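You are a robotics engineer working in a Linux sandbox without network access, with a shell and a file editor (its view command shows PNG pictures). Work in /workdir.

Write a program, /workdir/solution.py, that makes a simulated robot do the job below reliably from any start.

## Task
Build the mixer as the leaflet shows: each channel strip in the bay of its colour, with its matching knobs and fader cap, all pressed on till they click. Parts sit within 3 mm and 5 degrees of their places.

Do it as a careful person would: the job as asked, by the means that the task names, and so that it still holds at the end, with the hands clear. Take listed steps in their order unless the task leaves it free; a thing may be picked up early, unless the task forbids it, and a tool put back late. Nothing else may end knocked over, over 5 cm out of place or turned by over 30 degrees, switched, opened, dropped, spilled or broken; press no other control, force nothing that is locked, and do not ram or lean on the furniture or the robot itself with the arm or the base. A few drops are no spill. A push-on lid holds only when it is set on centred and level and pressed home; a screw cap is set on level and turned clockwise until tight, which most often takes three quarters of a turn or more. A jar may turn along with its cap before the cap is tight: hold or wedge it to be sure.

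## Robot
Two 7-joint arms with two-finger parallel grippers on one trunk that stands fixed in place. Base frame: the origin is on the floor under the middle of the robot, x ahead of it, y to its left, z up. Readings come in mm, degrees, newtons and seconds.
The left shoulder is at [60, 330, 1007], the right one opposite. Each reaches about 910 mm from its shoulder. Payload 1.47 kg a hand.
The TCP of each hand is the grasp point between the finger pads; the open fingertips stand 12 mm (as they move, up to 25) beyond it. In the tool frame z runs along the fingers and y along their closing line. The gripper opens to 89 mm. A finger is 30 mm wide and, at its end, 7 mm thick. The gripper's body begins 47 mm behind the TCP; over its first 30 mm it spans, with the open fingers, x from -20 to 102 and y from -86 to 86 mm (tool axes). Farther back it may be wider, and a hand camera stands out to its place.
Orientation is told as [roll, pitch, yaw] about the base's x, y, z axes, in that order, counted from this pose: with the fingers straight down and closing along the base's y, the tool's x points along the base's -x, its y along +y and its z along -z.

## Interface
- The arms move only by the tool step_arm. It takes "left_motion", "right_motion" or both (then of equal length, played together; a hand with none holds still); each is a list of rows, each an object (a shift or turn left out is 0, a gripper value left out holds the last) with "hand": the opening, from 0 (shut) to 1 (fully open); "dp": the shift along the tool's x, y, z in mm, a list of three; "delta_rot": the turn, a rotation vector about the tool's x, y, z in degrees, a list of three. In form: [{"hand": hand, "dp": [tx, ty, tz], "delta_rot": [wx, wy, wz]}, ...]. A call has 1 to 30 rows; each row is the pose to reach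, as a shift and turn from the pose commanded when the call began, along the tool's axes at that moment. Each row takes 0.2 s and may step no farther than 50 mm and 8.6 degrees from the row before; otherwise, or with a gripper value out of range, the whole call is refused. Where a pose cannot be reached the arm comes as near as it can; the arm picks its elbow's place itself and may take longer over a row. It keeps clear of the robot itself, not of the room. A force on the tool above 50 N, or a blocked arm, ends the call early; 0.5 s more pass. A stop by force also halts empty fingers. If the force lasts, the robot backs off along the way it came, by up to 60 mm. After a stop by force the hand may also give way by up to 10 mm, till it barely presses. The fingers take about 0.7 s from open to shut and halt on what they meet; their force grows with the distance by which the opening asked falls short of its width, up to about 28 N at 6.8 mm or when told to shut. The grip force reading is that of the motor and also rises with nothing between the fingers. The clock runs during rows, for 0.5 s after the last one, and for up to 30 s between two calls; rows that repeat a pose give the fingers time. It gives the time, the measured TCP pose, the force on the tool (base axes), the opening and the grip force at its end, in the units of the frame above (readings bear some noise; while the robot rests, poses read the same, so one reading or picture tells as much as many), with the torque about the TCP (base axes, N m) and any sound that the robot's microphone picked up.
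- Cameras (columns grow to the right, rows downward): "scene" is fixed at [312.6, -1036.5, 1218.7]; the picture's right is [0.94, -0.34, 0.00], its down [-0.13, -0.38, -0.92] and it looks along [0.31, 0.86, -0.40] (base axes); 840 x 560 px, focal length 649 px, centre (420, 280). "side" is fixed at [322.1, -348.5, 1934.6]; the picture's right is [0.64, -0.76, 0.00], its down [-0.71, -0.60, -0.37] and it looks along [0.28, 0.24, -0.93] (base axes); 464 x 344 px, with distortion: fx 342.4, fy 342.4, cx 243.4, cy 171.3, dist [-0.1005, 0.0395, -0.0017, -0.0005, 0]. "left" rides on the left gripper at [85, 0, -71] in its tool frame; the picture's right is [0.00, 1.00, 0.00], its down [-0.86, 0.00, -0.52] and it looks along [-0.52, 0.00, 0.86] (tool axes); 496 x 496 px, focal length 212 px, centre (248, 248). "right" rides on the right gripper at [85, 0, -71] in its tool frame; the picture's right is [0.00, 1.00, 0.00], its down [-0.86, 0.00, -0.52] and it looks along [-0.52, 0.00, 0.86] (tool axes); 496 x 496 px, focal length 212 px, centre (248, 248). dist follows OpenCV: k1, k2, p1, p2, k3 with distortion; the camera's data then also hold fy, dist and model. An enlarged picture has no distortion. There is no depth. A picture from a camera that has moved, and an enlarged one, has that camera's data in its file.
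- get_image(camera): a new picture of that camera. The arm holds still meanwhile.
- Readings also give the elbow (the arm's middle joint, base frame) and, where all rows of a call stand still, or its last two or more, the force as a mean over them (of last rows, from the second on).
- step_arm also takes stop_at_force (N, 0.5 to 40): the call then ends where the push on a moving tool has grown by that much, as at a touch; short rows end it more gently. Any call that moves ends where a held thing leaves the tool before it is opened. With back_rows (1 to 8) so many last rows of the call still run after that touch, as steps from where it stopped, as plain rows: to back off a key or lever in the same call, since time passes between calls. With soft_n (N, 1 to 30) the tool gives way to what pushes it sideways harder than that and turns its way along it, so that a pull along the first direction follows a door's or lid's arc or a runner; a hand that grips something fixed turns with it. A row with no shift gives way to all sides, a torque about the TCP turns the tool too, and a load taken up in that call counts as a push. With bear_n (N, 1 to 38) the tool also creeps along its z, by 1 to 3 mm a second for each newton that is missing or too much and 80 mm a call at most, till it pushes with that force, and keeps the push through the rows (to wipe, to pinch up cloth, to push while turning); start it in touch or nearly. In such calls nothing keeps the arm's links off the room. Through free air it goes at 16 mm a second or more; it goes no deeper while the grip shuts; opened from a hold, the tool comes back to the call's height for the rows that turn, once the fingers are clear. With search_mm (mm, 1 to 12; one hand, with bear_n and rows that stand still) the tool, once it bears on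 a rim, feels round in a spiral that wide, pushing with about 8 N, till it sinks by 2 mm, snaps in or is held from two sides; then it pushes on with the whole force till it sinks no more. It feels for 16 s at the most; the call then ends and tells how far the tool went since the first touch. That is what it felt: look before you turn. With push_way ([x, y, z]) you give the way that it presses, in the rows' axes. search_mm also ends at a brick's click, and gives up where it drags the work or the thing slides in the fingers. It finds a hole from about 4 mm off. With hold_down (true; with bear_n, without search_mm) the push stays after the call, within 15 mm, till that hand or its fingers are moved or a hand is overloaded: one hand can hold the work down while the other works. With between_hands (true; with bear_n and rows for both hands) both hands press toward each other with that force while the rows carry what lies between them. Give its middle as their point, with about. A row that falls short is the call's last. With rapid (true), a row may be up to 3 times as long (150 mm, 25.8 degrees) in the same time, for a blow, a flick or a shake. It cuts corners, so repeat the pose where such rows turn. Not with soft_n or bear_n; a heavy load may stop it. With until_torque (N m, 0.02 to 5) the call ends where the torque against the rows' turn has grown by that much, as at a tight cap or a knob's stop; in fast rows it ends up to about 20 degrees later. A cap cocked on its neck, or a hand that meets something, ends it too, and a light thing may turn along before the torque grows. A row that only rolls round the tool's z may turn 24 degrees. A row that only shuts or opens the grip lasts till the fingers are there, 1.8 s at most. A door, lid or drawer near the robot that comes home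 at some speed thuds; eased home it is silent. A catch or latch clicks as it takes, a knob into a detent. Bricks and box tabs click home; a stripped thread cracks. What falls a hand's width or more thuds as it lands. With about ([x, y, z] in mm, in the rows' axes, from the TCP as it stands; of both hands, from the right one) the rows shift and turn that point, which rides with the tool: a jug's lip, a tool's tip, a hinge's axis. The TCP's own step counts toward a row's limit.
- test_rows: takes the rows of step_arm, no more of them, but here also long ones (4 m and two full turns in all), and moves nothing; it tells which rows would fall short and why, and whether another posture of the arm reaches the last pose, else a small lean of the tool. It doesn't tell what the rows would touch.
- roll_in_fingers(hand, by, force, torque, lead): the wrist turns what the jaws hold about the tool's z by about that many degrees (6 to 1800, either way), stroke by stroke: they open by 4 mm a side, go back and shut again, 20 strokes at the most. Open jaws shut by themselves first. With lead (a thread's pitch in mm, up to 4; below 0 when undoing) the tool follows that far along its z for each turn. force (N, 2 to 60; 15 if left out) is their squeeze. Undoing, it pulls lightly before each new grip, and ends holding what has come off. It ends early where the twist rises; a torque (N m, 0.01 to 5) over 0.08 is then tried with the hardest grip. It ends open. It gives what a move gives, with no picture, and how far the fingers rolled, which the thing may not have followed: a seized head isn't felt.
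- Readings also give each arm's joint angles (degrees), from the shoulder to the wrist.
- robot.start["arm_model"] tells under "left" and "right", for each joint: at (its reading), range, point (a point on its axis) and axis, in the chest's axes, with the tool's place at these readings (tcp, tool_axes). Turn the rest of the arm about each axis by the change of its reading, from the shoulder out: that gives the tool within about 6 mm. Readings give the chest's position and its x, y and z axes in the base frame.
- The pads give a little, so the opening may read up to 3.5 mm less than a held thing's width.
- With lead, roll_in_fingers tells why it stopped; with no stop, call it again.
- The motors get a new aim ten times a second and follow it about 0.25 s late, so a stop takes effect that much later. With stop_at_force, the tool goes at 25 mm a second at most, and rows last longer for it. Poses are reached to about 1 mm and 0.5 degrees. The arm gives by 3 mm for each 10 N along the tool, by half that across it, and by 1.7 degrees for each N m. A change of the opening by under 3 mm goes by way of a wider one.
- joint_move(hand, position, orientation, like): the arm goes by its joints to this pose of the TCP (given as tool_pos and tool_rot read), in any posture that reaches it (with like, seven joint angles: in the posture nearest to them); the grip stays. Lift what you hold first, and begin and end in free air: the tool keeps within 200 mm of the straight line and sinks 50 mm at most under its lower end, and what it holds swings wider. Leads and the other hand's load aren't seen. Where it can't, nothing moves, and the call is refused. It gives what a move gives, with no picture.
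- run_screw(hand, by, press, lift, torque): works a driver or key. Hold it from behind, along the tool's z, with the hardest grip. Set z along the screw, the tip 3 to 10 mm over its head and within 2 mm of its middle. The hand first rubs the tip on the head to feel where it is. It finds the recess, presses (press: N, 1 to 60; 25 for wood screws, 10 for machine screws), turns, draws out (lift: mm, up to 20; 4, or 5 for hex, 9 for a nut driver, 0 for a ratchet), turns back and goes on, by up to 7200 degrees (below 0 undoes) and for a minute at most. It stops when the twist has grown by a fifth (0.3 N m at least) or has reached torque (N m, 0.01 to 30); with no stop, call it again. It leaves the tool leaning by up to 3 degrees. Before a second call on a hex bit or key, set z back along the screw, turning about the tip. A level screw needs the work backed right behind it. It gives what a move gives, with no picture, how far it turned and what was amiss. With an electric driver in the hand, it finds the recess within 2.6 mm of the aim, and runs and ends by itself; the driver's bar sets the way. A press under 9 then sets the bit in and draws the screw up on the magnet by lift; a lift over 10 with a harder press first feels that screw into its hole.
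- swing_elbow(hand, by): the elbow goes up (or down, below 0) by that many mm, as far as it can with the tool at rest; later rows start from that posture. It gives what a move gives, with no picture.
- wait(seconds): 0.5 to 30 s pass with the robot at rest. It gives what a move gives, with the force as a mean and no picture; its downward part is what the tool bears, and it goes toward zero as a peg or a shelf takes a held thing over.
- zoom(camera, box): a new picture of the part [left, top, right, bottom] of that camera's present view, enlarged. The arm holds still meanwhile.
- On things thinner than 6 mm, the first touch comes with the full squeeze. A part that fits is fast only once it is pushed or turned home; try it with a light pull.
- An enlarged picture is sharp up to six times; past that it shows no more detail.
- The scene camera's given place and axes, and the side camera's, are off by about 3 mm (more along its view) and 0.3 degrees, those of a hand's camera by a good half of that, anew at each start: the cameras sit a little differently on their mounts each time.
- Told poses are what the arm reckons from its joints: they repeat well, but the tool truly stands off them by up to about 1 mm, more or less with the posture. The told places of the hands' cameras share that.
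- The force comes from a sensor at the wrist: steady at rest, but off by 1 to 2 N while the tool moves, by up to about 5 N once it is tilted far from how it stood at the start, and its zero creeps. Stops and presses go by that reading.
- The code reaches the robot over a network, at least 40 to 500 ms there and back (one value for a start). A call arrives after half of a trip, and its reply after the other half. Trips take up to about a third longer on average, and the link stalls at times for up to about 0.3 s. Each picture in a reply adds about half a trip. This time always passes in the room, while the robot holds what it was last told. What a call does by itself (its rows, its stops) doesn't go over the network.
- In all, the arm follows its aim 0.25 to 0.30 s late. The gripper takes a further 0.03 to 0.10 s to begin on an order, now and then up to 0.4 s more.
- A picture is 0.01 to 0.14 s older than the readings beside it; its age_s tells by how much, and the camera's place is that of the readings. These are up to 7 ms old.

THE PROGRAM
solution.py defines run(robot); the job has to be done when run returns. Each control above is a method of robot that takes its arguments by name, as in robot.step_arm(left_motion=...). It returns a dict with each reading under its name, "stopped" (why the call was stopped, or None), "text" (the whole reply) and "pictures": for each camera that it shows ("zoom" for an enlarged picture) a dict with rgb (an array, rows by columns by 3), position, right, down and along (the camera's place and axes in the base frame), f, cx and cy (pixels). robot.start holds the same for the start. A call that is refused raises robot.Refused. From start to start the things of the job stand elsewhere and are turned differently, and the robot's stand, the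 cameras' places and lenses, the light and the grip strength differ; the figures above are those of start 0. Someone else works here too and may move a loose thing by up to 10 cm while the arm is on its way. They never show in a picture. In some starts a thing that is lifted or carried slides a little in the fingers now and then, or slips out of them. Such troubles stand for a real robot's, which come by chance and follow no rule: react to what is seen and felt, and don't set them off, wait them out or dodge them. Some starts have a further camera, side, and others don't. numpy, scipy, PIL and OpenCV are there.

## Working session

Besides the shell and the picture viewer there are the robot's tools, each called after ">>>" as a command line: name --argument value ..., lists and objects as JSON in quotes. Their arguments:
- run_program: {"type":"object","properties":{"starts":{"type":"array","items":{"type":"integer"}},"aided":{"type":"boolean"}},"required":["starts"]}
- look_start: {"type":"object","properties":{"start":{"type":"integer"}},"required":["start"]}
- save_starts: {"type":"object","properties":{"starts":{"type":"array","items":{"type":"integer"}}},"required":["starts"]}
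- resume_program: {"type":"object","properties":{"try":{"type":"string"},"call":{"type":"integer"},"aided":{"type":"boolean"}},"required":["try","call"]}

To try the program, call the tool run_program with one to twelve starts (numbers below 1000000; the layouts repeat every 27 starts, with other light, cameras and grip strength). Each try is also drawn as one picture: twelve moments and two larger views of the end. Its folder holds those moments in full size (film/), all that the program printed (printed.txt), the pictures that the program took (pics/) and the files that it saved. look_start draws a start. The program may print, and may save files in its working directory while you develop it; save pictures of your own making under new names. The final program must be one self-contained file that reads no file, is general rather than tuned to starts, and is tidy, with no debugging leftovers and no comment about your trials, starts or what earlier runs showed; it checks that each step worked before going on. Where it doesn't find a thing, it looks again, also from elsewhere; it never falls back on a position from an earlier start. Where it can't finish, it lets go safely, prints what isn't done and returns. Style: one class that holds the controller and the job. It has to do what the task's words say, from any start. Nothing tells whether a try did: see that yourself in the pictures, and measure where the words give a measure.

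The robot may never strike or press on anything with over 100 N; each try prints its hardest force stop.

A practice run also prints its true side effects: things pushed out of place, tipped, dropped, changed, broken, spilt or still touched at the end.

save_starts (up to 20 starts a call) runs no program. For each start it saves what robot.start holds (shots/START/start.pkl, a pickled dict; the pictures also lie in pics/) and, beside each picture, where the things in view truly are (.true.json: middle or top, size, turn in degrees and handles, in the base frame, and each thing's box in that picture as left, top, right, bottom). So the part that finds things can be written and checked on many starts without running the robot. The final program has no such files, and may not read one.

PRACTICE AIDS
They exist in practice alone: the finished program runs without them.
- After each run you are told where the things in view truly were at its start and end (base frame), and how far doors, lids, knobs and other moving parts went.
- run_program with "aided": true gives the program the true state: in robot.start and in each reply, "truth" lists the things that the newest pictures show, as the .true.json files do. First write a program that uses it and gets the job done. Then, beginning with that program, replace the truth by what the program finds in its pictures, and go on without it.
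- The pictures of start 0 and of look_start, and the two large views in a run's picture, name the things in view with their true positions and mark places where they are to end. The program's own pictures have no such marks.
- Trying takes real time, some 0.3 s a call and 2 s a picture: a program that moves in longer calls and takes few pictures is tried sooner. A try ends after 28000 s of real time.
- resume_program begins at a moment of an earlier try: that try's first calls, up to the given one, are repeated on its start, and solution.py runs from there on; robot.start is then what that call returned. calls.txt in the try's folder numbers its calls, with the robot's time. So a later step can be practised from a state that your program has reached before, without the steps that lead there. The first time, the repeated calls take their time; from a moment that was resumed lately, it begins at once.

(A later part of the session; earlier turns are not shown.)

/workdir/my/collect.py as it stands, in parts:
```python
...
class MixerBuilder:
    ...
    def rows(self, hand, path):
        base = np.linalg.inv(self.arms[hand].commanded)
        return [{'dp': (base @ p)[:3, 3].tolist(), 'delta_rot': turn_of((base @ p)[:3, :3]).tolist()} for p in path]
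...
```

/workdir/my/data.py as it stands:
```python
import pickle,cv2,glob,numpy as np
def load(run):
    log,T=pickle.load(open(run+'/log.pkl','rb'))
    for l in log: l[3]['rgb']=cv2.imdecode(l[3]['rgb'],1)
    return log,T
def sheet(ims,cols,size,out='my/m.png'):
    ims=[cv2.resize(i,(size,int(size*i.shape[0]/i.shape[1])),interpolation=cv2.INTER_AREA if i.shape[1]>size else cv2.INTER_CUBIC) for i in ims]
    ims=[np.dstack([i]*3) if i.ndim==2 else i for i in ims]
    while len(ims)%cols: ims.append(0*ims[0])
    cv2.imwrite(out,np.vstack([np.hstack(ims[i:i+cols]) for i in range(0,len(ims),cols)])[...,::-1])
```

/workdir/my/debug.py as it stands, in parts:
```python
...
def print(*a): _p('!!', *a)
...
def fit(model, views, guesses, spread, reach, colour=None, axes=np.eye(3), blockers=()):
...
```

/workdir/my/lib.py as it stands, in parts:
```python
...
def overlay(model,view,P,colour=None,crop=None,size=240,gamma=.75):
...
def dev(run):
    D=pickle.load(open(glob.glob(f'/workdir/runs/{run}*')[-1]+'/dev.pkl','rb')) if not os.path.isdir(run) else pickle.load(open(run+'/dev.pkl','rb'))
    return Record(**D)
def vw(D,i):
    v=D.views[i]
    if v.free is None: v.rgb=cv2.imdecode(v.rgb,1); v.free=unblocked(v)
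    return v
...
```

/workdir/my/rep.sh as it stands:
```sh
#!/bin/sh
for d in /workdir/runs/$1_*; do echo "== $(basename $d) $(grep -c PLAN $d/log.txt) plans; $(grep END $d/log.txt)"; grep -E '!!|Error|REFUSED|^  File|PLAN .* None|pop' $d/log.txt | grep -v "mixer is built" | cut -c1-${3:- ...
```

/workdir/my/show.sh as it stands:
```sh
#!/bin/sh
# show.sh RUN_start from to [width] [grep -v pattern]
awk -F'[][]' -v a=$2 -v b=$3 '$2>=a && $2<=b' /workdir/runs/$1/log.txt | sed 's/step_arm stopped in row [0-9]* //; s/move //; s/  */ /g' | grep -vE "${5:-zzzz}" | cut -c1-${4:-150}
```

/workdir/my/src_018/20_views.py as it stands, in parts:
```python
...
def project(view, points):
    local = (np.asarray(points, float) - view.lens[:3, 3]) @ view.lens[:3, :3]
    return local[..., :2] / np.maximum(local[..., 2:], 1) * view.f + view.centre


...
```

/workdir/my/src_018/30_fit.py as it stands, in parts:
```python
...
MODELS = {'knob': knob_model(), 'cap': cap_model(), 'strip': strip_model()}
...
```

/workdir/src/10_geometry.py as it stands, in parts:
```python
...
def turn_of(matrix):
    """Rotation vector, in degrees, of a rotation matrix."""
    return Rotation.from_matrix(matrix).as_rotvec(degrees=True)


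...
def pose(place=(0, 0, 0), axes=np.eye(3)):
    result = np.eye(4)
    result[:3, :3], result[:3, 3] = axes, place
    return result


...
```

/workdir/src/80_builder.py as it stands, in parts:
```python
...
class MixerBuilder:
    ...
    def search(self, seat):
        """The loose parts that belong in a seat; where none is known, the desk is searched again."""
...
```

```bash
cd /workdir; for s in 326 328 336; do echo == $s; grep -E "move (press|put_on)|snap|pop|search|sank|sunk|felt" runs/021_start$s/log.txt | sed 's/step_arm stopped in row [0-9]* //; s/move //; s/  */ /g' | cut -c1-150 | tail -32; done
```

```text
== 326
[611] press err [0.1 0.2 6.9] F [0.0, -1.6, 1.6]
[630] put_on err [ 0.5 -0.8 0.3] F [-1.4, 0.4, -0.4]
[631] put_on err [-0.2 -0.1 0.2] F [-1.6, 0.7, -0.1]
[632] press err [0.2 0.1 8.7] F [-2.1, 0.1, 1.1]
[637] (right hand): TOUCH | heard: snap, pop F [-2.1, 0.2, 1.1] w 0.0
[637] press err [ 1. 0.3 10.9] F [-2.1, 0.2, 1.1]
[641] press err [ 0.8 -0.2 20.9] F [-3.2, -0.7, 3.0]
[657] press err [ 0.4 -0.2 13.8] F [1.0, 0.7, 2.6]
[661] press err [ 1.1 -0.4 23.4] F [0.8, 0.1, 2.9]
[679] put_on err [-0.5 -0.3 -0.4] F [-0.9, -2.2, 1.1]
[680] put_on err [-0.4 -0.3 -0.1] F [-1.1, -1.9, 1.3]
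[681] press err [-0.3 -0.1 8.1] F [-1.2, -2.0, 2.2]
[686] press err [ 1.4 1.7 10.1] F [-3.7, -2.2, 12.4]
[687] step_arm | heard: snap F [-0.8, -2.0, 1.1] w 0.0
[703] put_on err [ 0.2 -0.1 -0.1] F [-0.9, -1.8, 1.2]
[704] put_on err [ 0.5 0. -0.2] F [-0.9, -1.7, 1.3]
[705] press err [0.1 0.4 7.7] F [-1.0, -1.9, 2.2]
[706] step_arm | heard: snap F [-1.0, -1.8, 1.2] w 26.2
[724] put_on err [ 0.4 0.1 -0.1] F [-1.0, -2.2, 1.6]
[725] put_on err [0.4 0.3 0.1] F [-0.9, -2.3, 1.5]
[726] press err [1.1 1.3 7.4] F [-1.1, -1.8, 2.7]
[731] press err [1.5 0.1 7.3] F [-2.0, -3.3, 10.0]
[735] press err [ 1.2 0.4 17.1] F [-2.2, -2.6, 4.1]
[989] put_on err [-0.2 0.3 0.3] F [0.0, -1.3, 1.2]
[990] put_on err [-0.3 -0. -0. ] F [-0.1, -1.5, 1.1]
[991] press err [-0.3 0.5 7.4] F [-0.6, -1.5, 1.9]
[996] press err [ 0.7 0.3 10.4] F [-0.7, -1.6, 3.3]
[997] step_arm | heard: snap F [0.0, -1.4, 1.0] w 0.0
[1013] put_on err [ 0.1 -0.1 0.1] F [-0.3, -2.2, 1.6]
[1014] put_on err [-0.1 0. -0.1] F [-0.5, -2.2, 1.3]
[1015] (right hand): TOUCH | heard: snap F [-1.2, -2.2, 0.7] w 14.4
[1015] press err [-0. -0.6 8. ] F [-1.2, -2.2, 0.7]
== 328
[537] press err [-0.3 0. 6.7] F [0.3, 0.3, 0.1]
[559] put_on err [-0.4 -0.1 -0. ] F [0.9, 1.5, -0.6]
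[560] put_on err [ 0.1 -0.1 -0.1] F [1.0, 1.3, -0.8]
[561] (right hand): TOUCH | heard: snap F [0.4, 1.6, -0.3] w 15.2
[561] press err [-0. 0.1 5.9] F [0.4, 1.6, -0.3]
[579] put_on err [0. 0.4 0.1] F [0.6, 0.4, -0.3]
[580] put_on err [ 0.5 -0.1 -0.1] F [0.6, 0.8, -0.3]
[581] (right hand): TOUCH | heard: snap F [0.8, 0.8, 0.0] w 15.2
[581] press err [-0.2 -0.1 7. ] F [0.8, 0.8, 0.0]
[599] put_on err [ 0.3 -0.3 -0.3] F [0.3, 0.0, -0.1]
[600] put_on err [ 0.2 -0. -0. ] F [0.2, 0.4, 0.2]
[601] (right hand): TOUCH | heard: snap F [-0.1, 0.0, 0.9] w 14.0
[601] press err [0.8 0.7 7.9] F [-0.1, 0.0, 0.9]
[619] put_on err [0.1 0.1 0.1] F [0.1, 0.2, -0.1]
[620] put_on err [0.1 0.1 0. ] F [0.3, 0.1, 0.1]
[621] press err [-0. 0.2 7.9] F [-0.1, 0.1, 0.6]
[622] step_arm | heard: snap F [0.0, 0.2, -0.2] w 26.4
[638] put_on err [-0.2 -0. 0.3] F [0.4, -0.1, 0.1]
[639] put_on err [-0.1 -0.1 0.2] F [0.4, -0.3, 0.0]
[640] press err [-0.5 0.5 6.2] F [-0.4, 0.0, 0.9]
[645] step_arm | heard: snap F [-3.6, -1.8, 11.8] w 0.0
[645] press err [ 1. 0.5 10. ] F [-3.6, -1.8, 11.8]
[662] put_on err [-0.4 -0.1 -0. ] F [0.3, -0.3, -0.3]
[663] put_on err [-0.1 0.1 0.3] F [0.2, 0.0, -0.5]
[664] press err [-0.6 0.2 8.9] F [-0.7, -0.1, 1.1]
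[669] step_arm | heard: snap F [-4.4, -1.7, 12.3] w 0.0
[669] press err [ 0.8 0.6 10. ] F [-4.4, -1.7, 12.3]
[686] put_on err [0.1 0.1 0.2] F [0.4, 0.3, -0.1]
[687] put_on err [0. 0. 0.4] F [0.3, 0.2, 0.2]
[688] press err [0.2 0.2 8.7] F [-0.1, 0.4, 0.6]
[693] step_arm | heard: snap F [-3.2, -1.7, 11.2] w 0.0
[693] press err [ 1.5 0.5 10.1] F [-3.2, -1.7, 11.2]
== 336
[588] put_on err [0. 0.1 0.1] F [1.5, 0.2, -0.1]
[589] put_on err [0.3 0.2 0.2] F [1.3, -0.1, -0.1]
[590] press err [-0.3 0.1 6.9] F [1.1, -0.1, 0.6]
[595] press err [ 2.3 1.1 11.6] F [-1.2, -0.8, 12.6]
[599] press err [ 4.2 1.3 20.7] F [-2.8, -1.6, 22.1]
[613] press err [ 2.1 1.2 11.6] F [-1.6, -1.0, 13.4]
[617] press err [ 4.2 1.7 20.7] F [-2.7, -1.3, 21.8]
[642] put_on err [ 0.1 0.3 -0.6] F [-0.1, 0.3, 0.9]
[643] put_on err [0.1 0.3 0.5] F [-0.4, 0.2, 0.9]
[644] press err [ 0.9 -0.4 12.4] F [-0.4, -0.1, 1.4]
[645] (left hand): it sank and bears again, or is held from two sides; the commanded pose is now the measured one | the left tool went since the first
[645] put_on err [-2.5 1.1 -8.7] F [1.0, 0.1, 2.1]
[664] put_on err [-0.1 0.1 -0.2] F [0.9, 0.0, -0.3]
[665] put_on err [ 0.2 0. -0. ] F [1.3, -0.1, -0.2]
[666] press err [ 0.7 0.4 14.7] F [1.3, 0.4, 0.8]
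[667] (right hand): it sank and bears again, or is held from two sides; the commanded pose is now the measured one | the right tool went since the fir
[667] put_on err [-1.8 -2.1 -9.2] F [1.2, -0.1, 0.8]
[668] step_arm | heard: snap F [1.0, -0.2, 0.1] w 26.5
[684] put_on err [-0.2 0.2 0.1] F [1.4, 0.2, 0.2]
[685] put_on err [ 0.2 -0. -0.3] F [1.4, 0.2, 0.0]
[686] press err [0.5 0.4 9.2] F [1.0, 0.5, 0.3]
[691] press err [ 2.1 0.2 12.9] F [0.3, -0.1, 2.2]
[695] press err [ 4.5 1.6 20.5] F [-2.7, -1.3, 23.4]
[709] press err [ 1.7 0.3 12.7] F [0.5, -0.1, 2.4]
[713] press err [ 5.3 0.9 20.4] F [-2.7, -0.7, 22.9]
[728] step_arm | heard: pop F [1.2, -1.8, 0.4] w 14.0
[729] step_arm | heard: snap F [1.3, 0.1, -0.3] w 14.0
[735] put_on err [ 0.1 0. -0.4] F [1.4, 0.1, 0.2]
[736] put_on err [ 0.1 0.1 -0.2] F [1.3, 0.1, 0.3]
[737] press err [0.1 0.2 8.1] F [0.9, 0.6, 1.3]
[742] press err [ 2. 0.5 13.1] F [0.6, 0.1, 2.2]
[746] press err [ 4.8 1.4 22.4] F [0.6, -0.1, 2.8]
```

```bash
cd /workdir; grep -n "PLAN.*cap" runs/021_start328/log.txt | cut -c1-140; sh my/show.sh 021_start328 582 622 170; echo; sh my/show.sh 021_start326 707 740 170
```

```text
166:[583] PLAN red fader cap t 1078.5 right [ 556.8 -420.    15. ] h-72 t30 open 26 sw 0 -> SEAT h0 t30 cost 0.2
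175:[603] PLAN yellow fader cap t 1114.3 right [591.3 -72.6   7.3] h65 t30 open 26 sw 0 -> SEAT h-0 t30 cost 0.0
185:[623] PLAN green fader cap t 1152.1 right [ 527.6 -200.1    7.4] h40 t38 open 26 sw 0 -> SEAT h0 t38 cost 0.2
196:[646] PLAN blue fader cap t 1198.0 right [ 733.6 -378.9   11.6] h31 t17 open 26 sw 0 -> SEAT h-0 t38 cost 1.1
207:[670] PLAN white fader cap t 1243.5 right [ 531.8 -114.3    7.2] h94 t30 open 26 sw 0 -> SEAT h-0 t30 cost 0.0
[583] PLAN red fader cap t 1078.5 right [ 556.8 -420. 15. ] h-72 t30 open 26 sw 0 -> SEAT h0 t30 cost 0.2
[588] fit pick_up q0.76 s17 d [-0.2 0.2 0.1] [-0.3 -0. -0.1] at [ 556.6 -419.8 15.2]
[597] fit measure_held q0.73 s12 d [-2.3 -1.2 -0.4] [ 0. -0.1 0.7] at [696.3 39.8 83.7]
[597] fit measure_held q0.86 s16 d [-6.7 -0.9 -6. ] [ -0.3 -11.1 0.6] at [692.9 40.1 76.4]
[597] fit sight q0.84 s65 d [ 0.5 -0.5 0. ] [-0. -0. -0.3] at [731.1 -1.3 41.6]
[599] put_on err [ 0.3 -0.3 -0.3] F [0.3, 0.0, -0.1]
[600] put_on err [ 0.2 -0. -0. ] F [0.2, 0.4, 0.2]
[601] (right hand): TOUCH | heard: snap F [-0.1, 0.0, 0.9] w 14.0
[601] press err [0.8 0.7 7.9] F [-0.1, 0.0, 0.9]
[603] PLAN yellow fader cap t 1114.3 right [591.3 -72.6 7.3] h65 t30 open 26 sw 0 -> SEAT h-0 t30 cost 0.0
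[607] fit pick_up q0.75 s16 d [0.3 0.5 0.2] [-0.1 0.1 0.1] at [591.6 -72.1 7.5]
[617] fit measure_held q0.78 s13 d [ 0.5 -1.2 -0.4] [-0. -0. -0.5] at [699.8 -2.2 83.7]
[617] fit measure_held q0.76 s13 d [-0.5 -0.9 1.4] [ 0.6 -20. 0. ] at [699.8 -1.9 83.8]
[617] fit sight q0.87 s80 d [-0.2 0.3 -0.2] [-0. -0. 0.2] at [730.9 -1.1 41.4]
[619] put_on err [0.1 0.1 0.1] F [0.1, 0.2, -0.1]
[620] put_on err [0.1 0.1 0. ] F [0.3, 0.1, 0.1]
[621] (right hand): TOUCH | F [-0.1, 0.1, 0.6] w 14.0
[621] press err [-0. 0.2 7.9] F [-0.1, 0.1, 0.6]
[622] step_arm | heard: snap F [0.0, 0.2, -0.2] w 26.4

[707] PLAN blue fader cap t 1154.2 right [605.5 -17.3 6.9] h114 t30 open 26 sw 0 -> SEAT h-0 t30 cost 1.4
[712] fit pick_up q0.68 s13 d [-0.1 0.1 0.2] [ 0.1 -0.5 0.1] at [605.4 -17.2 7. ]
[722] fit measure_held q0.51 s4 d [-2.6 1.7 -0.9] [ 0.1 -0.1 0.4] at [ 696.4 -181.3 81.8]
[722] fit measure_held q0.70 s10 d [-6.9 1.2 -6.2] [ 0.7 -10.5 0.8] at [ 693.1 -181.8 74.8]
[722] fit sight q0.78 s41 d [ 0.2 -0. -0. ] [ 0. -0. -0.] at [731.5 -98.9 41.2]
[724] put_on err [ 0.4 0.1 -0.1] F [-1.0, -2.2, 1.6]
[725] put_on err [0.4 0.3 0.1] F [-0.9, -2.3, 1.5]
[726] (right hand): TOUCH | F [-1.1, -1.8, 2.7] w 14.4
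[726] press err [1.1 1.3 7.4] F [-1.1, -1.8, 2.7]
[731] press err [1.5 0.1 7.3] F [-2.0, -3.3, 10.0]
[735] (right hand): TOUCH | F [-2.2, -2.6, 4.1] w 0.0
[735] press err [ 1.2 0.4 17.1] F [-2.2, -2.6, 4.1]
[736] !! blue fader cap: the part does not click home
```

```bash
cd /workdir; sh my/rep.sh 021 7 130; grep -h "sank and\|it felt\|gave up\|snapped" runs/021_*/log.txt | sed 's/.*hand): //' | cut -c1-260 | sort | uniq -c | sort -rn | head -12
```

```text
== 021_start303 82 plans; [2543] END INCOMPLETE t 4453.8 pics 504
[297]    step_arm stopped in row 11 (right hand): TOUCH | heard: snap, pop F [-2.4, -1.0, -0.4] w 15.2
[389] !! STRESS drop blue rear knob [ 70.4 -83.5  48. ]
[389] !! blue rear knob: the part is not in the fingers as it should be
[465] !! blue rear knob: the part is not in the fingers as it should be
[529] !! STRESS drop white rear knob [ 65.9 -84.   48. ]
[529] !! white rear knob: the part is not in the fingers as it should be
[603] !! white rear knob: the part is not in the fingers as it should be
== 021_start307 34 plans; 
[179] !! STRESS drop green strip [32.1 17.2 42. ]
[179] !! green strip: the part is not in the fingers as it should be
[225] !! STRESS drop yellow strip [-5.5 49.5 42. ]
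[225] !! yellow strip: the part is not in the fingers as it should be
[272] !! STRESS drop red strip [-14.8  90.   42. ]
[272] !! red strip: the part is not in the fingers as it should be
[327] !! STRESS drop white strip [ 20.8 -90.   42. ]
== 021_start313 48 plans; [3610] END INCOMPLETE t 5596.8 pics 891
[319] !! STRESS drop yellow rear knob [70.5 90.  48. ]
[319] !! yellow rear knob: the part is not in the fingers as it should be
[384]    step_arm stopped in row 12 (right hand): TOUCH | heard: snap, pop F [-0.1, -0.2, 0.0] w 16.1
[394] !! yellow rear knob: the part does not click home
[412] !! yellow rear knob: the part does not click home
[429] !! yellow rear knob: the part is not in the fingers as it should be
[626] !! yellow rear knob: the part does not go into its seat
== 021_start318 95 plans; [4593] END INCOMPLETE t 7316.4 pics 960
[178] !! STRESS drop green strip [ 7.9  0.  42. ]
[178] !! green strip: the part is not in the fingers as it should be
[212] !! green strip: the part is not in the fingers as it should be
[213] !! While getting the right hand clear: the right arm did not get there
[214] !! While getting the right hand clear: the part is not in the fingers as it should be
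[341] PLAN green strip t 454.1 None
[425] !! STRESS drop red strip [19.9 90.  42. ]
== 021_start326 32 plans; [1021] END OK t 1648.4 pics 168
[637]    step_arm stopped in row 17 (right hand): TOUCH | heard: snap, pop F [-2.1, 0.2, 1.1] w 0.0
[642] !! red fader cap: the part does not click home
[736] !! blue fader cap: the part does not click home
[792] !! blue fader cap: the fingers met something
[808] !! blue fader cap: the fingers met something
[825] !! blue fader cap: the fingers met something
== 021_start327 58 plans; 
[312]    step_arm stopped in row 11 (right hand): TOUCH | heard: snap, pop F [-0.3, 0.6, 0.2] w 15.2
[322] !! red rear knob: the part does not click home
[343] !! red rear knob: the part does not click home
[389] !! red rear knob: the part does not go into its seat
[442] !! red rear knob: the part does not go into its seat
[466]    joint_move  | heard: pop F [-3.6, -15.1, 1.9] w 15.9
[467] !! red rear knob: something is in the way
== 021_start328 22 plans; [698] END OK t 1298.0 pics 100
[360]    step_arm stopped in row 12 (right hand): TOUCH | heard: snap, pop F [0.5, 0.7, 0.3] w 15.2
[370] !! red rear knob: the part does not click home
== 021_start332 30 plans; [2161] END INCOMPLETE t 4234.9 pics 539
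[364]    step_arm stopped in row 11 (right hand): TOUCH | heard: snap, pop F [0.8, 0.7, 1.1] w 15.2
[424] !! blue rear knob: the part is no longer where it was
[554] !! red front knob: the spot is not free
[558] !! While getting the right hand clear: the spot is not free
[889] PLAN white front knob t 1729.2 None
[946] REFUSED joint_move it found no way there; nothing moved
[1093] PLAN white front knob t 2086.4 None
== 021_start333 35 plans; [1764] END INCOMPLETE t 2832.0 pics 381
[332]    step_arm  | heard: snap, pop F [-1.9, -0.5, 4.5] w 16.0
[342] !! red rear knob: the part does not click home
[363] !! red rear knob: the part does not click home
[381] !! red rear knob: something is in the way
[382] !! While getting the left hand clear: the part is not in the fingers as it should be
[525] !! red rear knob: the part does not go into its seat
[554] !! red rear knob: the part is no longer where it was
== 021_start336 23 plans; [751] END OK t 1357.0 pics 107
[301]    step_arm stopped in row 12 (right hand): TOUCH | heard: snap, pop F [0.7, 0.1, 0.1] w 15.1
[431] REFUSED joint_move it found no way there; nothing moved
[600] !! green fader cap: the part does not click home
[618] !! green fader cap: the part does not click home
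[696] !! white fader cap: the part does not click home
[714] !! white fader cap: the part does not click home
[728]    step_arm  | heard: pop F [1.2, -1.8, 0.4] w 14.0
== 021_start338 83 plans; [6894] END INCOMPLETE t 13492.9 pics 1760
[302]    step_arm stopped in row 12 (right hand): TOUCH | heard: snap, pop F [0.2, -0.8, 0.6] w 16.0
[312] !! red rear knob: the part does not click home
[333] !! red rear knob: the part does not click home
[351] !! red rear knob: something is in the way
[353] !! While getting the left hand clear: the part is not in the fingers as it should be
[354] !! While getting the left hand clear: the part is not in the fingers as it should be
[357]    joint_move  | heard: pop F [-0.8, -0.9, 2.9] w 15.2
== 021_start350 9 plans; 
[359] !! red rear knob: the part is no longer where it was
[1678] PLAN yellow rear knob t 2386.9 None
      1 it sank and bears again, or is held from two sides; the commanded pose is now the measured one | the right tool went since the first touch: [0.3, 2.4, 0.5] F [-2.6, 0.5, 1.7] w 15.2
      1 it sank and bears again, or is held from two sides; the commanded pose is now the measured one | the right tool went since the first touch: [-3.2, -2.5, -5.8] F [-2.7, 0.0, 1.7] w 14.0
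      1 it sank and bears again, or is held from two sides; the commanded pose is now the measured one | the right tool went since the first touch: [-1.7, -1.6, -9.0] F [1.2, -0.1, 0.8] w 14.0
      1 it sank and bears again, or is held from two sides; the commanded pose is now the measured one | the right tool went since the first touch: [-0.9, -2.0, -8.6] / heard: snap F [2.1, -1.5, 2.7] w 14.0
      1 it sank and bears again, or is held from two sides; the commanded pose is now the measured one | the right tool went since the first touch: [-0.9, -1.9, -8.6] / heard: snap F [1.4, -0.5, 0.7] w 14.1
      1 it sank and bears again, or is held from two sides; the commanded pose is now the measured one | the right tool went since the first touch: [-0.7, -0.3, -1.4] / heard: snap, pop F [3.6, -2.1, 0.6] w 14.0
      1 it sank and bears again, or is held from two sides; the commanded pose is now the measured one | the right tool went since the first touch: [-0.5, -3.0, -8.8] / heard: snap F [2.3, -1.2, 2.0] w 14.0
      1 it sank and bears again, or is held from two sides; the commanded pose is now the measured one | the right tool went since the first touch: [-0.5, -1.6, 0.1] F [-0.3, 1.9, 1.6] w 15.2
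      1 it sank and bears again, or is held from two sides; the commanded pose is now the measured one | the left tool went since the first touch: [2.7, 2.8, -5.5] F [0.4, 1.3, 1.6] w 15.1
      1 it sank and bears again, or is held from two sides; the commanded pose is now the measured one | the left tool went since the first touch: [-3.9, -2.2, -7.1] F [2.3, -2.2, 1.8] w 23.9
      1 it sank and bears again, or is held from two sides; the commanded pose is now the measured one | the left tool went since the first touch: [-3.6, -1.6, -7.5] F [-1.9, -4.5, 3.9] w 14.0
      1 it sank and bears again, or is held from two sides; the commanded pose is now the measured one | the left tool went since the first touch: [-1.9, -1.2, -7.2] F [-2.7, -4.0, 4.0] w 14.0
```

```bash
cd /workdir; ls runs/021_start328 runs/021_start328/film; cat my/t12.py; python - <<'E'
import sys; sys.path.insert(0,'my')
from lib import *
D=dev('021_start328')
print([(v.id,v.n) for v in D.views if v.n>585])
E
```

```text
runs/021_start328:
calls.txt
dev.pkl
film
film.png
log.txt
pics
printed.txt
solution.py

runs/021_start328/film:
00_0s.png
01_38s.png
02_86s.png
03_134s.png
04_220s.png
05_309s.png
06_474s.png
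07_650s.png
08_801s.png
09_937s.png
10_1156s.png
11_1298s.png
from lib import *
import sys
D=dev(sys.argv[1]); lo,hi=int(sys.argv[2]),int(sys.argv[3]); size=int(sys.argv[4]) if len(sys.argv)>4 else 400
ims=[]
for v in D.views:
    if lo<=v.n<=hi:
        v=vw(D,v.id); im=cv2.resize((255*(v.rgb/255.)**.75).astype(np.uint8),(size,size)); cv2.putText(im,f'{v.n} #{v.id}',(5,18),0,.6,(255,255,0),2); ims.append(im)
c=min(len(ims),1250//size)
while len(ims)%c: ims.append(0*ims[0])
cv2.imwrite('/workdir/my/o.png',np.vstack([np.hstack(ims[i:i+c]) for i in range(0,len(ims),c)])[...,::-1])
[(90, 588), (91, 597), (92, 607), (93, 617), (94, 627), (95, 636), (96, 651), (97, 660), (98, 674), (99, 684)]
```

```bash
cd /workdir/my; python t12.py 021_start328 597 617 416
```

```text
(no output)
```

View /workdir/my/o.png

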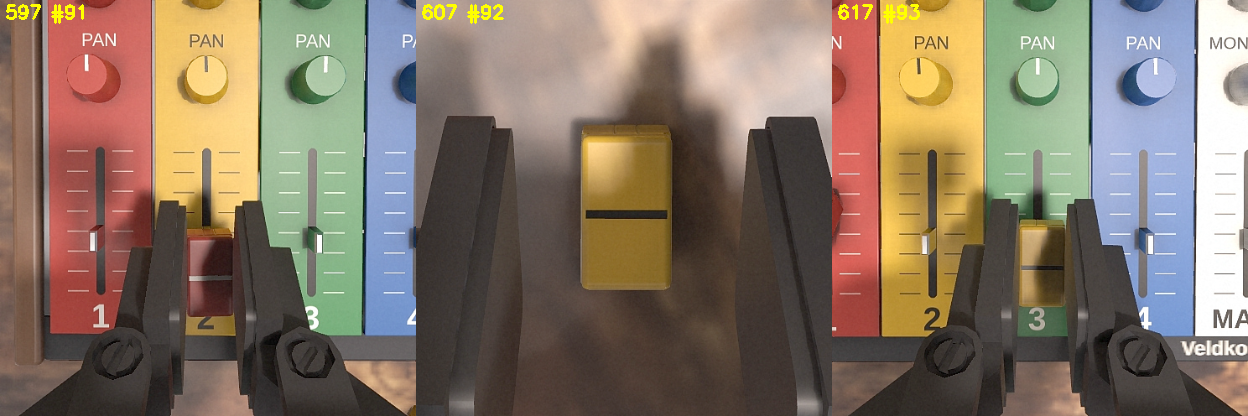

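```bash
cd /workdir; python - <<'E'
from PIL import Image
import glob,json
print(Image.open('runs/021_start328/film.png').size, Image.open('runs/021_start328/film/11_1298s.png').size)
im=Image.open('runs/021_start328/film.png'); w,h=im.size
im.crop((0,int(h*0.55),w,h)).save('my/o.png')
E
tail -30 runs/021_start328/printed.txt | cut -c1-300
```

```text
(1280, 1000) (640, 400)
OK
```

View /workdir/my/o.png

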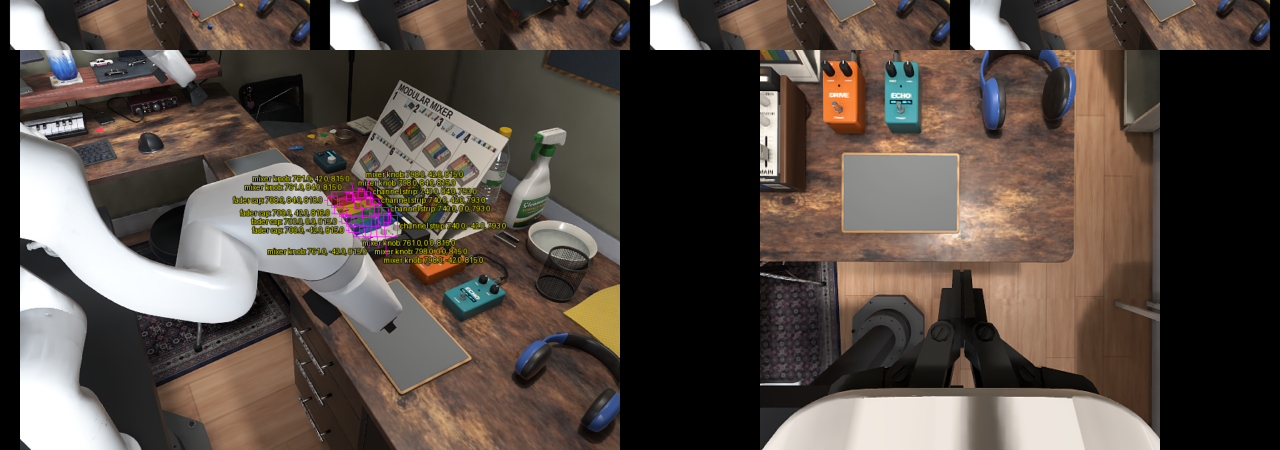

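```bash
cd /workdir; sh my/show.sh 021_start336 570 751 165 "put_on err"
```

```text
[570] (right hand): TOUCH | F [1.5, 1.8, 1.5] w 24.0
[570] press err [0. 0.5 8.4] F [1.5, 1.8, 1.5]
[571] step_arm | heard: snap F [0.6, 0.6, 0.2] w 35.6
[572] PLAN green fader cap t 1022.1 right [575.2 25.8 6.4] h-41 t30 open 26 sw 0 -> SEAT h0 t30 cost 0.1
[577] fit pick_up q0.75 s17 d [0.9 0. 0.3] [-0.2 0. -0.4] at [576.1 25.8 6.7]
[586] fit measure_held q0.66 s9 d [ 0.7 1.3 -0.8] [ 0.1 -0.1 0.6] at [ 701.6 -139.2 82.2]
[586] fit measure_held q0.60 s6 d [-2.2 -0.1 -3.5] [ 0.1 -15.4 -0. ] at [ 699.8 -140.6 77.8]
[586] fit sight q0.85 s66 d [ 0.7 0.8 -0. ] [ 0.1 0.1 -0. ] at [733.8 -98.1 41. ]
[590] (right hand): TOUCH | F [1.1, -0.1, 0.6] w 14.0
[590] press err [-0.3 0.1 6.9] F [1.1, -0.1, 0.6]
[595] press err [ 2.3 1.1 11.6] F [-1.2, -0.8, 12.6]
[599] press err [ 4.2 1.3 20.7] F [-2.8, -1.6, 22.1]
[600] !! green fader cap: the part does not click home
[607] inspect green [701.8 -98.1 55. ] q 0.81 cap [701.4 -97.9 54.8] [ 0.9 0.3 -0.5]
[613] press err [ 2.1 1.2 11.6] F [-1.6, -1.0, 13.4]
[617] press err [ 4.2 1.7 20.7] F [-2.7, -1.3, 21.8]
[618] !! green fader cap: the part does not click home
[625] inspect green [701.4 -97.9 54.8] q 0.86 cap [701.5 -98.2 55.2] [ 0.7 0.3 -1.1]
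[625] PLAN green fader cap t 1122.7 left [701.5 -98.2 55.2] h-1 t38 open 26 sw 0 -> SEAT h-0 t38 cost 2.0
[632] fit pick_up q0.83 s20 d [-0.6 -2.5 0. ] [ 0.3 -0. 0.3] at [ 700.8 -100.7 55.2]
[640] fit measure_held q0.83 s11 d [-0.9 -0. -3.4] [-0. 0.4 -0.5] at [701.3 -56.2 79.8]
[640] fit measure_held q0.82 s13 d [-2.4 0. -3.5] [ -0.2 -19.4 -0.6] at [701.1 -56.2 78.1]
[640] fit sight q0.78 s52 d [-1. -2.7 0.1] [ 0. -0.1 -0. ] at [ 732.7 -100.8 41. ]
[644] (left hand): TOUCH | F [-0.4, -0.1, 1.4] w 14.0
[644] press err [ 0.9 -0.4 12.4] F [-0.4, -0.1, 1.4]
[645] (left hand): it sank and bears again, or is held from two sides; the commanded pose is now the measured one | the left tool went since the first touch: [-1.8, 
[647] PLAN blue fader cap t 1164.7 right [ 520.8 -514.5 6.6] h-39 t30 open 26 sw 0 -> SEAT h-0 t30 cost 0.0
[654] fit pick_up q0.65 s12 d [ 0.3 -0. 0.2] [-0.1 -0. -0.3] at [ 521.1 -514.5 6.9]
[662] fit measure_held q0.67 s8 d [ 0.8 0.1 -1. ] [ 0. -0.1 0.4] at [ 701.3 -185.4 82.3]
[662] fit measure_held q0.67 s7 d [-0.5 0. -0.9] [ 0.1 -22.2 0.3] at [ 701. -185.5 80.6]
[662] fit sight q0.83 s43 d [1.3 2.6 0.2] [ 0. -0. -0.] at [734.1 -98.2 41.3]
[666] (right hand): TOUCH | F [1.3, 0.4, 0.8] w 14.0
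[666] press err [ 0.7 0.4 14.7] F [1.3, 0.4, 0.8]
[667] (right hand): it sank and bears again, or is held from two sides; the commanded pose is now the measured one | the right tool went since the first touch: [-1.7
[668] step_arm | heard: snap F [1.0, -0.2, 0.1] w 26.5
[669] PLAN white fader cap t 1204.9 right [ 652.7 -261.5 6.2] h48 t29 open 26 sw 0 -> SEAT h-0 t30 cost 0.8
[673] fit pick_up q0.66 s12 d [-0.7 -0.2 0.1] [ 0.1 -0.2 -0.7] at [ 652. -261.7 6.3]
[682] fit measure_held q0.57 s6 d [0.6 1.5 1.6] [ 0. -0. -0.3] at [ 702.8 -222.8 84.1]
[682] fit measure_held q0.56 s6 d [-4. 1.1 -5.2] [ -0. -11. -0.9] at [ 699.2 -223.2 75.5]
[682] fit sight q0.89 s34 d [-0.2 0.1 -0.1] [-0. 0. 0.1] at [733.9 -98.1 41.2]
[686] (right hand): TOUCH | F [1.0, 0.5, 0.3] w 14.0
[686] press err [0.5 0.4 9.2] F [1.0, 0.5, 0.3]
[691] (right hand): TOUCH | F [0.3, -0.1, 2.2] w 0.0
[691] press err [ 2.1 0.2 12.9] F [0.3, -0.1, 2.2]
[695] press err [ 4.5 1.6 20.5] F [-2.7, -1.3, 23.4]
[696] !! white fader cap: the part does not click home
[703] inspect white [ 702. -182.1 54.9] q 0.78 cap [ 702. -182. 53.6] [-2. 0.5 -0.4]
[709] (right hand): TOUCH | F [0.5, -0.1, 2.4] w 0.0
[709] press err [ 1.7 0.3 12.7] F [0.5, -0.1, 2.4]
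[713] press err [ 5.3 0.9 20.4] F [-2.7, -0.7, 22.9]
[714] !! white fader cap: the part does not click home
[721] inspect white [ 702. -182. 53.6] q 0.74 cap [ 701.9 -181.8 53.9] [ 0.6 0.4 -0.5]
[721] PLAN white fader cap t 1300.8 right [ 701.9 -181.8 53.9] h-0 t15 open 26 sw 0 -> SEAT h0 t15 cost 2.0
[725] fit pick_up q0.82 s21 d [-0.5 0.1 0.2] [-0.4 -0.2 -0.4] at [ 701.4 -181.7 54.1]
[728] step_arm | heard: pop F [1.2, -1.8, 0.4] w 14.0
[729] step_arm | heard: snap F [1.3, 0.1, -0.3] w 14.0
[733] fit measure_held q0.57 s6 d [0.4 1.4 0.3] [0. 0. 0.] at [ 702.5 -223. 83.2]
[733] fit measure_held q0.57 s6 d [-1.6 1.3 -0.8] [ -0. -22.8 0.1] at [ 701. -223.2 80.1]
[733] fit sight q0.86 s38 d [-0.7 -0. -0.1] [-0. 0. 0.] at [733.2 -98.1 41.1]
[737] (right hand): TOUCH | F [0.9, 0.6, 1.3] w 14.0
[737] press err [0.1 0.2 8.1] F [0.9, 0.6, 1.3]
[742] (right hand): TOUCH | F [0.6, 0.1, 2.2] w 0.0
[742] press err [ 2. 0.5 13.1] F [0.6, 0.1, 2.2]
[746] (right hand): TOUCH | F [0.6, -0.1, 2.8] w 0.0
[746] press err [ 4.8 1.4 22.4] F [0.6, -0.1, 2.8]
[751] !! The mixer is built.
[751] END OK t 1357.0 pics 107
```

```bash
cd /workdir; cat > my/snaps.py <<'E'
import re,glob,sys,collections
C=collections.Counter(); rows=[]
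for f in sorted(sum((glob.glob(f'/workdir/runs/{r}_*/log.txt') for r in sys.argv[1].split(',')),[])):
    L=open(f).read().split('\n'); idx=[i for i,l in enumerate(L) if ' PLAN ' in l]+[len(L)]
    seen=set()
    for a,b in zip(idx,idx[1:]):
        if 'SEAT' not in L[a]: continue
        name=re.search(r'PLAN (.*?) t ',L[a])[1]; kind=name.split()[-1]
        if name in seen: continue
        ev=[]
        for l in L[a:b]:
            if 'move press' in l: ev.append('P%.1f'%float(re.search(r'err \[\s*(\S+)\s+(\S+)\s+([^\]\s]+)',l)[3]))
            if 'it sank' in l or 'search' in l: ev.append('search')
            m=re.search(r'heard: ([a-z, ]+?) F .* w (\S+)',l)
            if m: ev.append(m[1].replace(' ','')+'@%.0f'%float(m[2]))
            if 'STRESS' in l: ev=[]; break
        if not any(e[0]=='P' for e in ev): continue
        seen.add(name)
        first=next((i for i,e in enumerate(ev) if 'snap' in e),None)
        k='none' if first is None else 'first' if first==0 else 'open' if first==1 and not ev[1].endswith('@0') else 'later'
        C[kind,k]+=1
        if k=='none' or (kind=='cap' and len(sys.argv)>2): rows.append((f.split('/')[-2][-3:],name,re.search(r'SEAT (\S+ \S+)',L[a])[1],ev))
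for k in sorted(C): print(k,C[k])
for r in rows: print(*r[:3],' '.join(r[3]))
E
python my/snaps.py 021 1
```

```text
('cap', 'first') 10
('cap', 'later') 17
('cap', 'none') 11
('cap', 'open') 7
('knob', 'first') 92
('knob', 'none') 5
('knob', 'open') 1
('strip', 'first') 59
303 red fader cap h-0 t30 snap@14 P8.7
303 yellow fader cap h-0 t30 P17.1 search snap@14
303 blue fader cap h0 t30 snap@14 P7.5
313 red fader cap h0 t30 P7.4 snap@26
313 yellow fader cap h-0 t30 P0.5 P-0.1 P-0.4
313 green fader cap h0 t30 P8.1 snap@26
313 blue fader cap h0 t30 P8.5 P9.6 P18.6 P9.4 P18.5
318 yellow front knob h-86 t45 P33.0 P33.8 P28.1 P31.7
318 red fader cap h19 t30 snap@14 P8.5
318 yellow fader cap h-71 t30 P25.0 search
318 green fader cap h19 t30 P7.3 snap@0 P12.0
318 white fader cap h19 t45 snap@14 P8.8
326 red fader cap h90 t52 P8.7 snap,pop@0 P10.9 P20.9 P13.8 P23.4
326 yellow fader cap h0 t30 P8.1 P10.1 snap@0
326 green fader cap h-0 t30 P7.7 snap@26
326 blue fader cap h-0 t30 P7.4 P7.3 P17.1
326 white fader cap h-0 t30 snap@14 P8.0
327 red front knob h-42 t30 P0.3 P-0.4 P-0.1
327 white front knob h-12 t30 P-0.1 P-0.0 P0.1
327 red fader cap h33 t30 P0.4 P0.0 P-0.6
327 yellow fader cap h33 t15 snap@14 P7.9
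327 green fader cap h33 t30 P7.9 P9.9 snap@0 P20.9
327 blue fader cap h33 t30 snap@14 P7.1
327 white fader cap h33 t30 P0.7 P-0.2 P-0.0
328 red fader cap h0 t30 snap@14 P7.9
328 yellow fader cap h-0 t30 P7.9 snap@26
328 green fader cap h0 t38 P6.2 snap@0 P10.0
328 blue fader cap h-0 t38 P8.9 snap@0 P10.0
328 white fader cap h-0 t30 P8.7 snap@0 P10.1
332 yellow fader cap h0 t30 P7.2 snap@26
332 green fader cap h0 t30 P7.5 P11.8 snap@0 P22.2
332 blue fader cap h-0 t30 P8.0 P11.8 snap@0
332 white fader cap h-0 t30 P8.3 snap@0 P12.9
333 red fader cap h20 t30 snap@14 P7.8
333 yellow fader cap h20 t30 P8.7 P9.6 snap@0 P19.3
333 green fader cap h20 t30 P7.7 snap@26
333 blue fader cap h20 t30 P8.4 P8.4 P16.5
333 white fader cap h20 t30 P9.8 P10.0 P19.1 snap@0
336 red fader cap h0 t30 snap@14 P8.1
336 yellow fader cap h90 t30 P8.4 snap@36
336 green fader cap h0 t30 P6.9 P11.6 P20.7 P11.6 P20.7
336 blue fader cap h-0 t30 P14.7 search snap@26
336 white fader cap h-0 t30 P9.2 P12.9 P20.5 P12.7 P20.4
338 red front knob h12 t52 P0.0 P0.0 P-0.2
338 white front knob h42 t30 P0.4 P-0.0 P0.6
338 red fader cap h11 t30 P0.0 P-0.4 P-0.2
338 yellow fader cap h12 t30 P16.9 search snap,pop@14 P11.2 P21.7 P11.2 P21.5
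338 green fader cap h11 t30 P16.0 search snap@14
338 blue fader cap h12 t30 P16.6 search snap@14
338 white fader cap h11 t60 P-0.1 P-0.3 P-0.2
```

```bash
cd /workdir/my; cat > t20.py <<'E'
from lib import *
import sys
kind=sys.argv[1]
for run in '303 313 326 328 332 333 336'.split():
    D=dev('021_start'+run); prev=None
    for n,who,ids,col,P,q,G,k,bl in D.fits:
        if who!='measure_held' or k!=kind or len(G)!=9: continue
        v=vw(D,ids[0]); E=G[4]; out=''
        for c in (col,None):
            r=fit(MODELS[k],[v],G,[3,3,3,.7,.7,2 if kind=='cap' else 5],3,c)
            d=r.pose[:3,3]-E[:3,3]; out+=' | q%.2f %5.1f %5.1f %5.1f y%5.1f'%(r.quality,*d,turn_of(r.pose[:3,:3]@E[:3,:3].T)[2])
        print(run,n,'%-6s'%col,out)
E
python t20.py cap; python - <<'E'
import glob,json,collections
C=collections.Counter()
for f in glob.glob('/workdir/shots/*/pics/*scene*.true.json'):
    T=json.load(open(f)); T=T if isinstance(T,list) else T.get('things',T)
    zs=[t['centre'][2] for t in T if 'strip' in t['name']]
    if zs: C[min(zs)]+=1
print(C)
E
```

```text
303 1724 red     | q0.67   0.2   1.9   0.4 y  0.3 | q0.85   0.4   1.9   0.9 y  0.3
303 1746 yellow  | q0.68  -1.8   1.0  -1.3 y  1.3 | q0.87  -1.8   2.2  -1.1 y  0.4
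303 1862 blue    | q0.64   1.3   0.6  -0.9 y  1.5 | q0.78   1.7   1.8   0.4 y  0.1
313 2715 red     | q0.79  -0.1  -0.5  -0.8 y  0.2 | q0.78   0.1  -1.3  -0.2 y  0.4
313 2735 yellow  | q0.73   0.6  -0.5   1.1 y -0.3 | q0.83   0.6  -0.5   1.0 y -0.3
313 3174 green   | q0.75   1.3  -0.1  -0.6 y -0.0 | q0.83   1.6  -0.7   0.3 y  0.5
313 3193 blue    | q0.61   0.7  -0.3   0.4 y  1.4 | q0.79   0.6  -0.2   0.0 y  1.3
313 3265 blue    | q0.65   0.2  -0.9   5.8 y  0.0 | q0.82  -0.1  -0.7  -0.1 y -0.2
326 628 red     | q0.77  -0.5   1.5   0.3 y -0.3 | q0.84  -0.5   1.7   3.4 y -0.2
326 677 yellow  | q0.63   0.8   1.8   0.0 y  0.9 | q0.81   1.0   1.5   0.6 y -0.4
326 701 green   | q0.62  -2.0   1.7   0.2 y -0.2 | q0.86  -2.2   1.3  -0.5 y -0.1
326 722 blue    | q0.51  -2.5   1.6  -0.7 y  0.6 | q0.61  -2.2   1.6   0.1 y  0.3
326 987 blue    | q0.78  -0.5   1.6  -0.1 y -0.1 | q0.86  -0.3   1.6   0.3 y -0.2
326 1011 white   | q0.49  -2.0   1.3   0.8 y  0.3 | q0.77  -1.8   1.3   1.3 y  0.2
328 597 red     | q0.73  -2.3  -1.2  -0.4 y  0.6 | q0.74  -2.2  -0.7  -0.4 y  0.6
328 617 yellow  | q0.78   0.6  -1.2  -0.0 y -0.5 | q0.80   0.6  -1.7   0.1 y  0.5
328 636 green   | q0.64   0.5  -0.9  -2.0 y  0.4 | q0.78   1.2  -2.0   1.4 y  0.3
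328 660 blue    | q0.58  -0.3  -0.7  -1.1 y  0.2 | q0.68  -0.4  -1.6  -1.4 y  0.2
328 684 white   | q0.64   0.2  -1.1   0.7 y  0.2 | q0.87   0.0  -1.1   0.3 y  0.2
332 1594 yellow  | q0.73  -0.9   0.5   0.1 y -0.1 | q0.88  -0.8   0.4   0.2 y -0.4
332 1614 green   | q0.61  -0.9   0.3  -1.3 y -0.7 | q0.82  -0.6   0.3  -0.4 y -0.2
332 1640 blue    | q0.74  -0.0   0.3   0.1 y -0.6 | q0.89   0.1   0.4   0.4 y -0.6
332 1662 white   | q0.50  -0.1   0.3   0.2 y -0.9 | q0.77  -0.1   0.3   0.4 y -1.0
333 1222 red     | q0.69   0.7   0.4   0.7 y -0.3 | q0.83   0.7  -0.0   0.4 y -0.3
333 1242 yellow  | q0.80   0.3   0.1   0.9 y  0.0 | q0.75   0.3  -0.2   0.6 y -0.2
333 1268 green   | q0.67  -0.1  -0.1  -0.4 y  0.2 | q0.75  -0.2  -0.4  -0.9 y -0.1
333 1287 blue    | q0.69  -2.2  -0.7  -1.1 y  0.3 | q0.70  -2.0  -1.0  -0.6 y -0.1
333 1558 white   | q0.65   0.3   0.1   1.8 y  0.5 | q0.78   0.2  -0.3   0.8 y  0.6
336 545 red     | q0.63   1.6   1.9  -0.2 y  0.2 | q0.81   1.6   1.9  -0.3 y -0.0
336 566 yellow  | q0.82   1.4   0.2   0.1 y -0.1 | q0.91   1.4   0.2   0.4 y -0.2
336 586 green   | q0.69   0.6   1.3  -0.9 y  0.6 | q0.83   0.7   1.4  -0.6 y  0.4
336 640 green   | q0.80  -0.9  -0.1  -2.5 y -0.4 | q0.80  -0.0  -0.9   1.7 y -0.0
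336 662 blue    | q0.65   1.0   0.1  -0.1 y  0.3 | q0.81   0.8   1.4  -0.8 y  0.2
336 682 white   | q0.57   0.6   1.5   1.6 y -0.3 | q0.83   0.6   1.5   1.4 y -0.2
336 733 white   | q0.57   0.7   1.5   0.9 y -0.0 | q0.83   0.5   1.4   0.5 y  0.1
Counter({785.0: 15, 789.0: 10, 793.0: 9, 790.0: 3, 779.0: 2, 792.0: 1, 791.0: 1})
```

```bash
cd /workdir; grep -h survey runs/0{18,21}_*/log.txt runs/018_*/printed.txt 2>/dev/null | sed 's/array//g; s/  */ /g' | cut -c1-130
```

```text
[40] survey [('left', 758.6, ([ 0. , -0.9, 2.1])), ('right', 759.1, ([ 2.4, -0.3, -0. ]))]
[42] survey [('left', 760.7, ([ 1.4, -0.2, 2.8])), ('right', 762.7, ([0.9, 1. , 0.4]))]
[41] survey [('left', 760.5, ([0.5, 0.3, 1.3])), ('right', 761.3, ([ 0.2, -0.1, -2.4]))]
[40] survey [('left', 759.8, ([ 1.8, -0.3, 0.8])), ('right', 760.9, ([-0.5, 0.1, -0.7]))]
[40] survey [('left', 759.5, ([-1.8, 1.8, -0.8])), ('right', 761.3, ([ 0.3, -0.3, 4.5]))]
[40] survey [('left', 754.9, ([ 2.2, -1.2, 2.3])), ('right', 762.1, ([-0.5, 1.4, -1.4]))]
[42] survey [('left', 757.3, ([1.1, 1.5, 3.3])), ('right', 761.3, ([-1.6, -1.5, -0.6]))]
[40] survey [('left', 762.3, ([-1.1, 1. , -1.5])), ('right', 759.8, ([ 1.1, -1.9, 4.6]))]
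[40] survey [('left', 761.1, ([-1.3, -0.8, 1.9])), ('right', 762.2, ([ 1.3, -2.8, -2.3]))]
[40] survey [('left', 760.2, ([ 1.6, 1. , -0.3])), ('right', 759.1, ([-0.6, 0.8, 2.7]))]
[40] survey [('left', 760.8, ([ 0.2, 0. , -2.8])), ('right', 761.1, ([-0.9, 0.6, 1.3]))]
[40] survey [('left', 761.3, ([-0.8, 0.5, 0. ])), ('right', 797.2, ([-0.5, 1.6, 0.1]))]
[40] survey [('left', 761.2, ([-1.4, -1.7, -2.2])), ('right', 761.1, ([-0.4, -0.6, -1.3]))]
[40] survey [('left', 758.8, ([-0.9, -0.2, 0.3])), ('right', 761.1, ([-0.9, -0.9, -1.7]))]
[40] survey [('left', 759.0, ([-0.5, -0.7, 3.5])), ('right', 760.0, ([-2.1, -0. , -0.3]))]
[40] survey [('left', 759.9, ([-0.7, -0.1, -0.6])), ('right', 760.8, ([-1.5, -1.4, 1. ]))]
[40] survey [('left', 756.3, ([ 0.3, -0.1, 1.5])), ('right', 760.7, ([-0.3, 1. , -2. ]))]
[40] survey [('left', 761.1, ([-0.2, 1. , -3.3])), ('right', 761.7, ([-1.1, 1.2, -1. ]))]
```

```bash
cd /workdir/my; cat > t21.py <<'E'
from lib import *
ims=[];ims2=[]
for run,N in (('328',597),('328',617),('326',701),('326',722),('333',1287),('326',677)):
    D=dev('021_start'+run)
    n,who,ids,col,P,q,G,k,bl=[f for f in D.fits if f[0]==N and f[1]=='measure_held'][0]
    v=vw(D,ids[0]); r=fit(MODELS[k],[v],G,[3,3,3,.7,.7,2],3,None)
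    ims.append(overlay(MODELS[k],v,r.pose,None,20,210,.6))
    c=project(v,G[4][:3,3]).astype(int); R=int(20*v.f/np.linalg.norm(G[4][:3,3]-v.lens[:3,3]))
    ims2.append(cv2.resize((255*(v.rgb[c[1]-R:c[1]+R,c[0]-R:c[0]+R]/255.)**.6).astype(np.uint8),(210,210),interpolation=cv2.INTER_CUBIC))
    print(run,N,np.linalg.inv(v.tool)@G[4][:,3],np.linalg.inv(v.tool)@r.pose[:,3])
cv2.imwrite('o.png',np.vstack([np.hstack(ims),np.hstack(ims2)])[...,::-1])
E
python t21.py
```

```text
328 597 [-11.26   0.    24.22   1.  ] [-13.4    0.72  23.45   1.  ]
328 617 [-11.8    0.    24.19   1.  ] [-11.22   1.72  24.45   1.  ]
326 701 [-11.88  -0.    24.08   1.  ] [-14.02  -1.34  23.39   1.  ]
326 722 [-13.5    0.    26.37   1.  ] [-15.36  -1.55  25.19   1.  ]
333 1287 [-11.33   0.    23.87   1.  ] [-13.51   0.21  23.29   1.  ]
326 677 [-11.62  -0.    25.02   1.  ] [-10.42  -1.49  24.99   1.  ]
```

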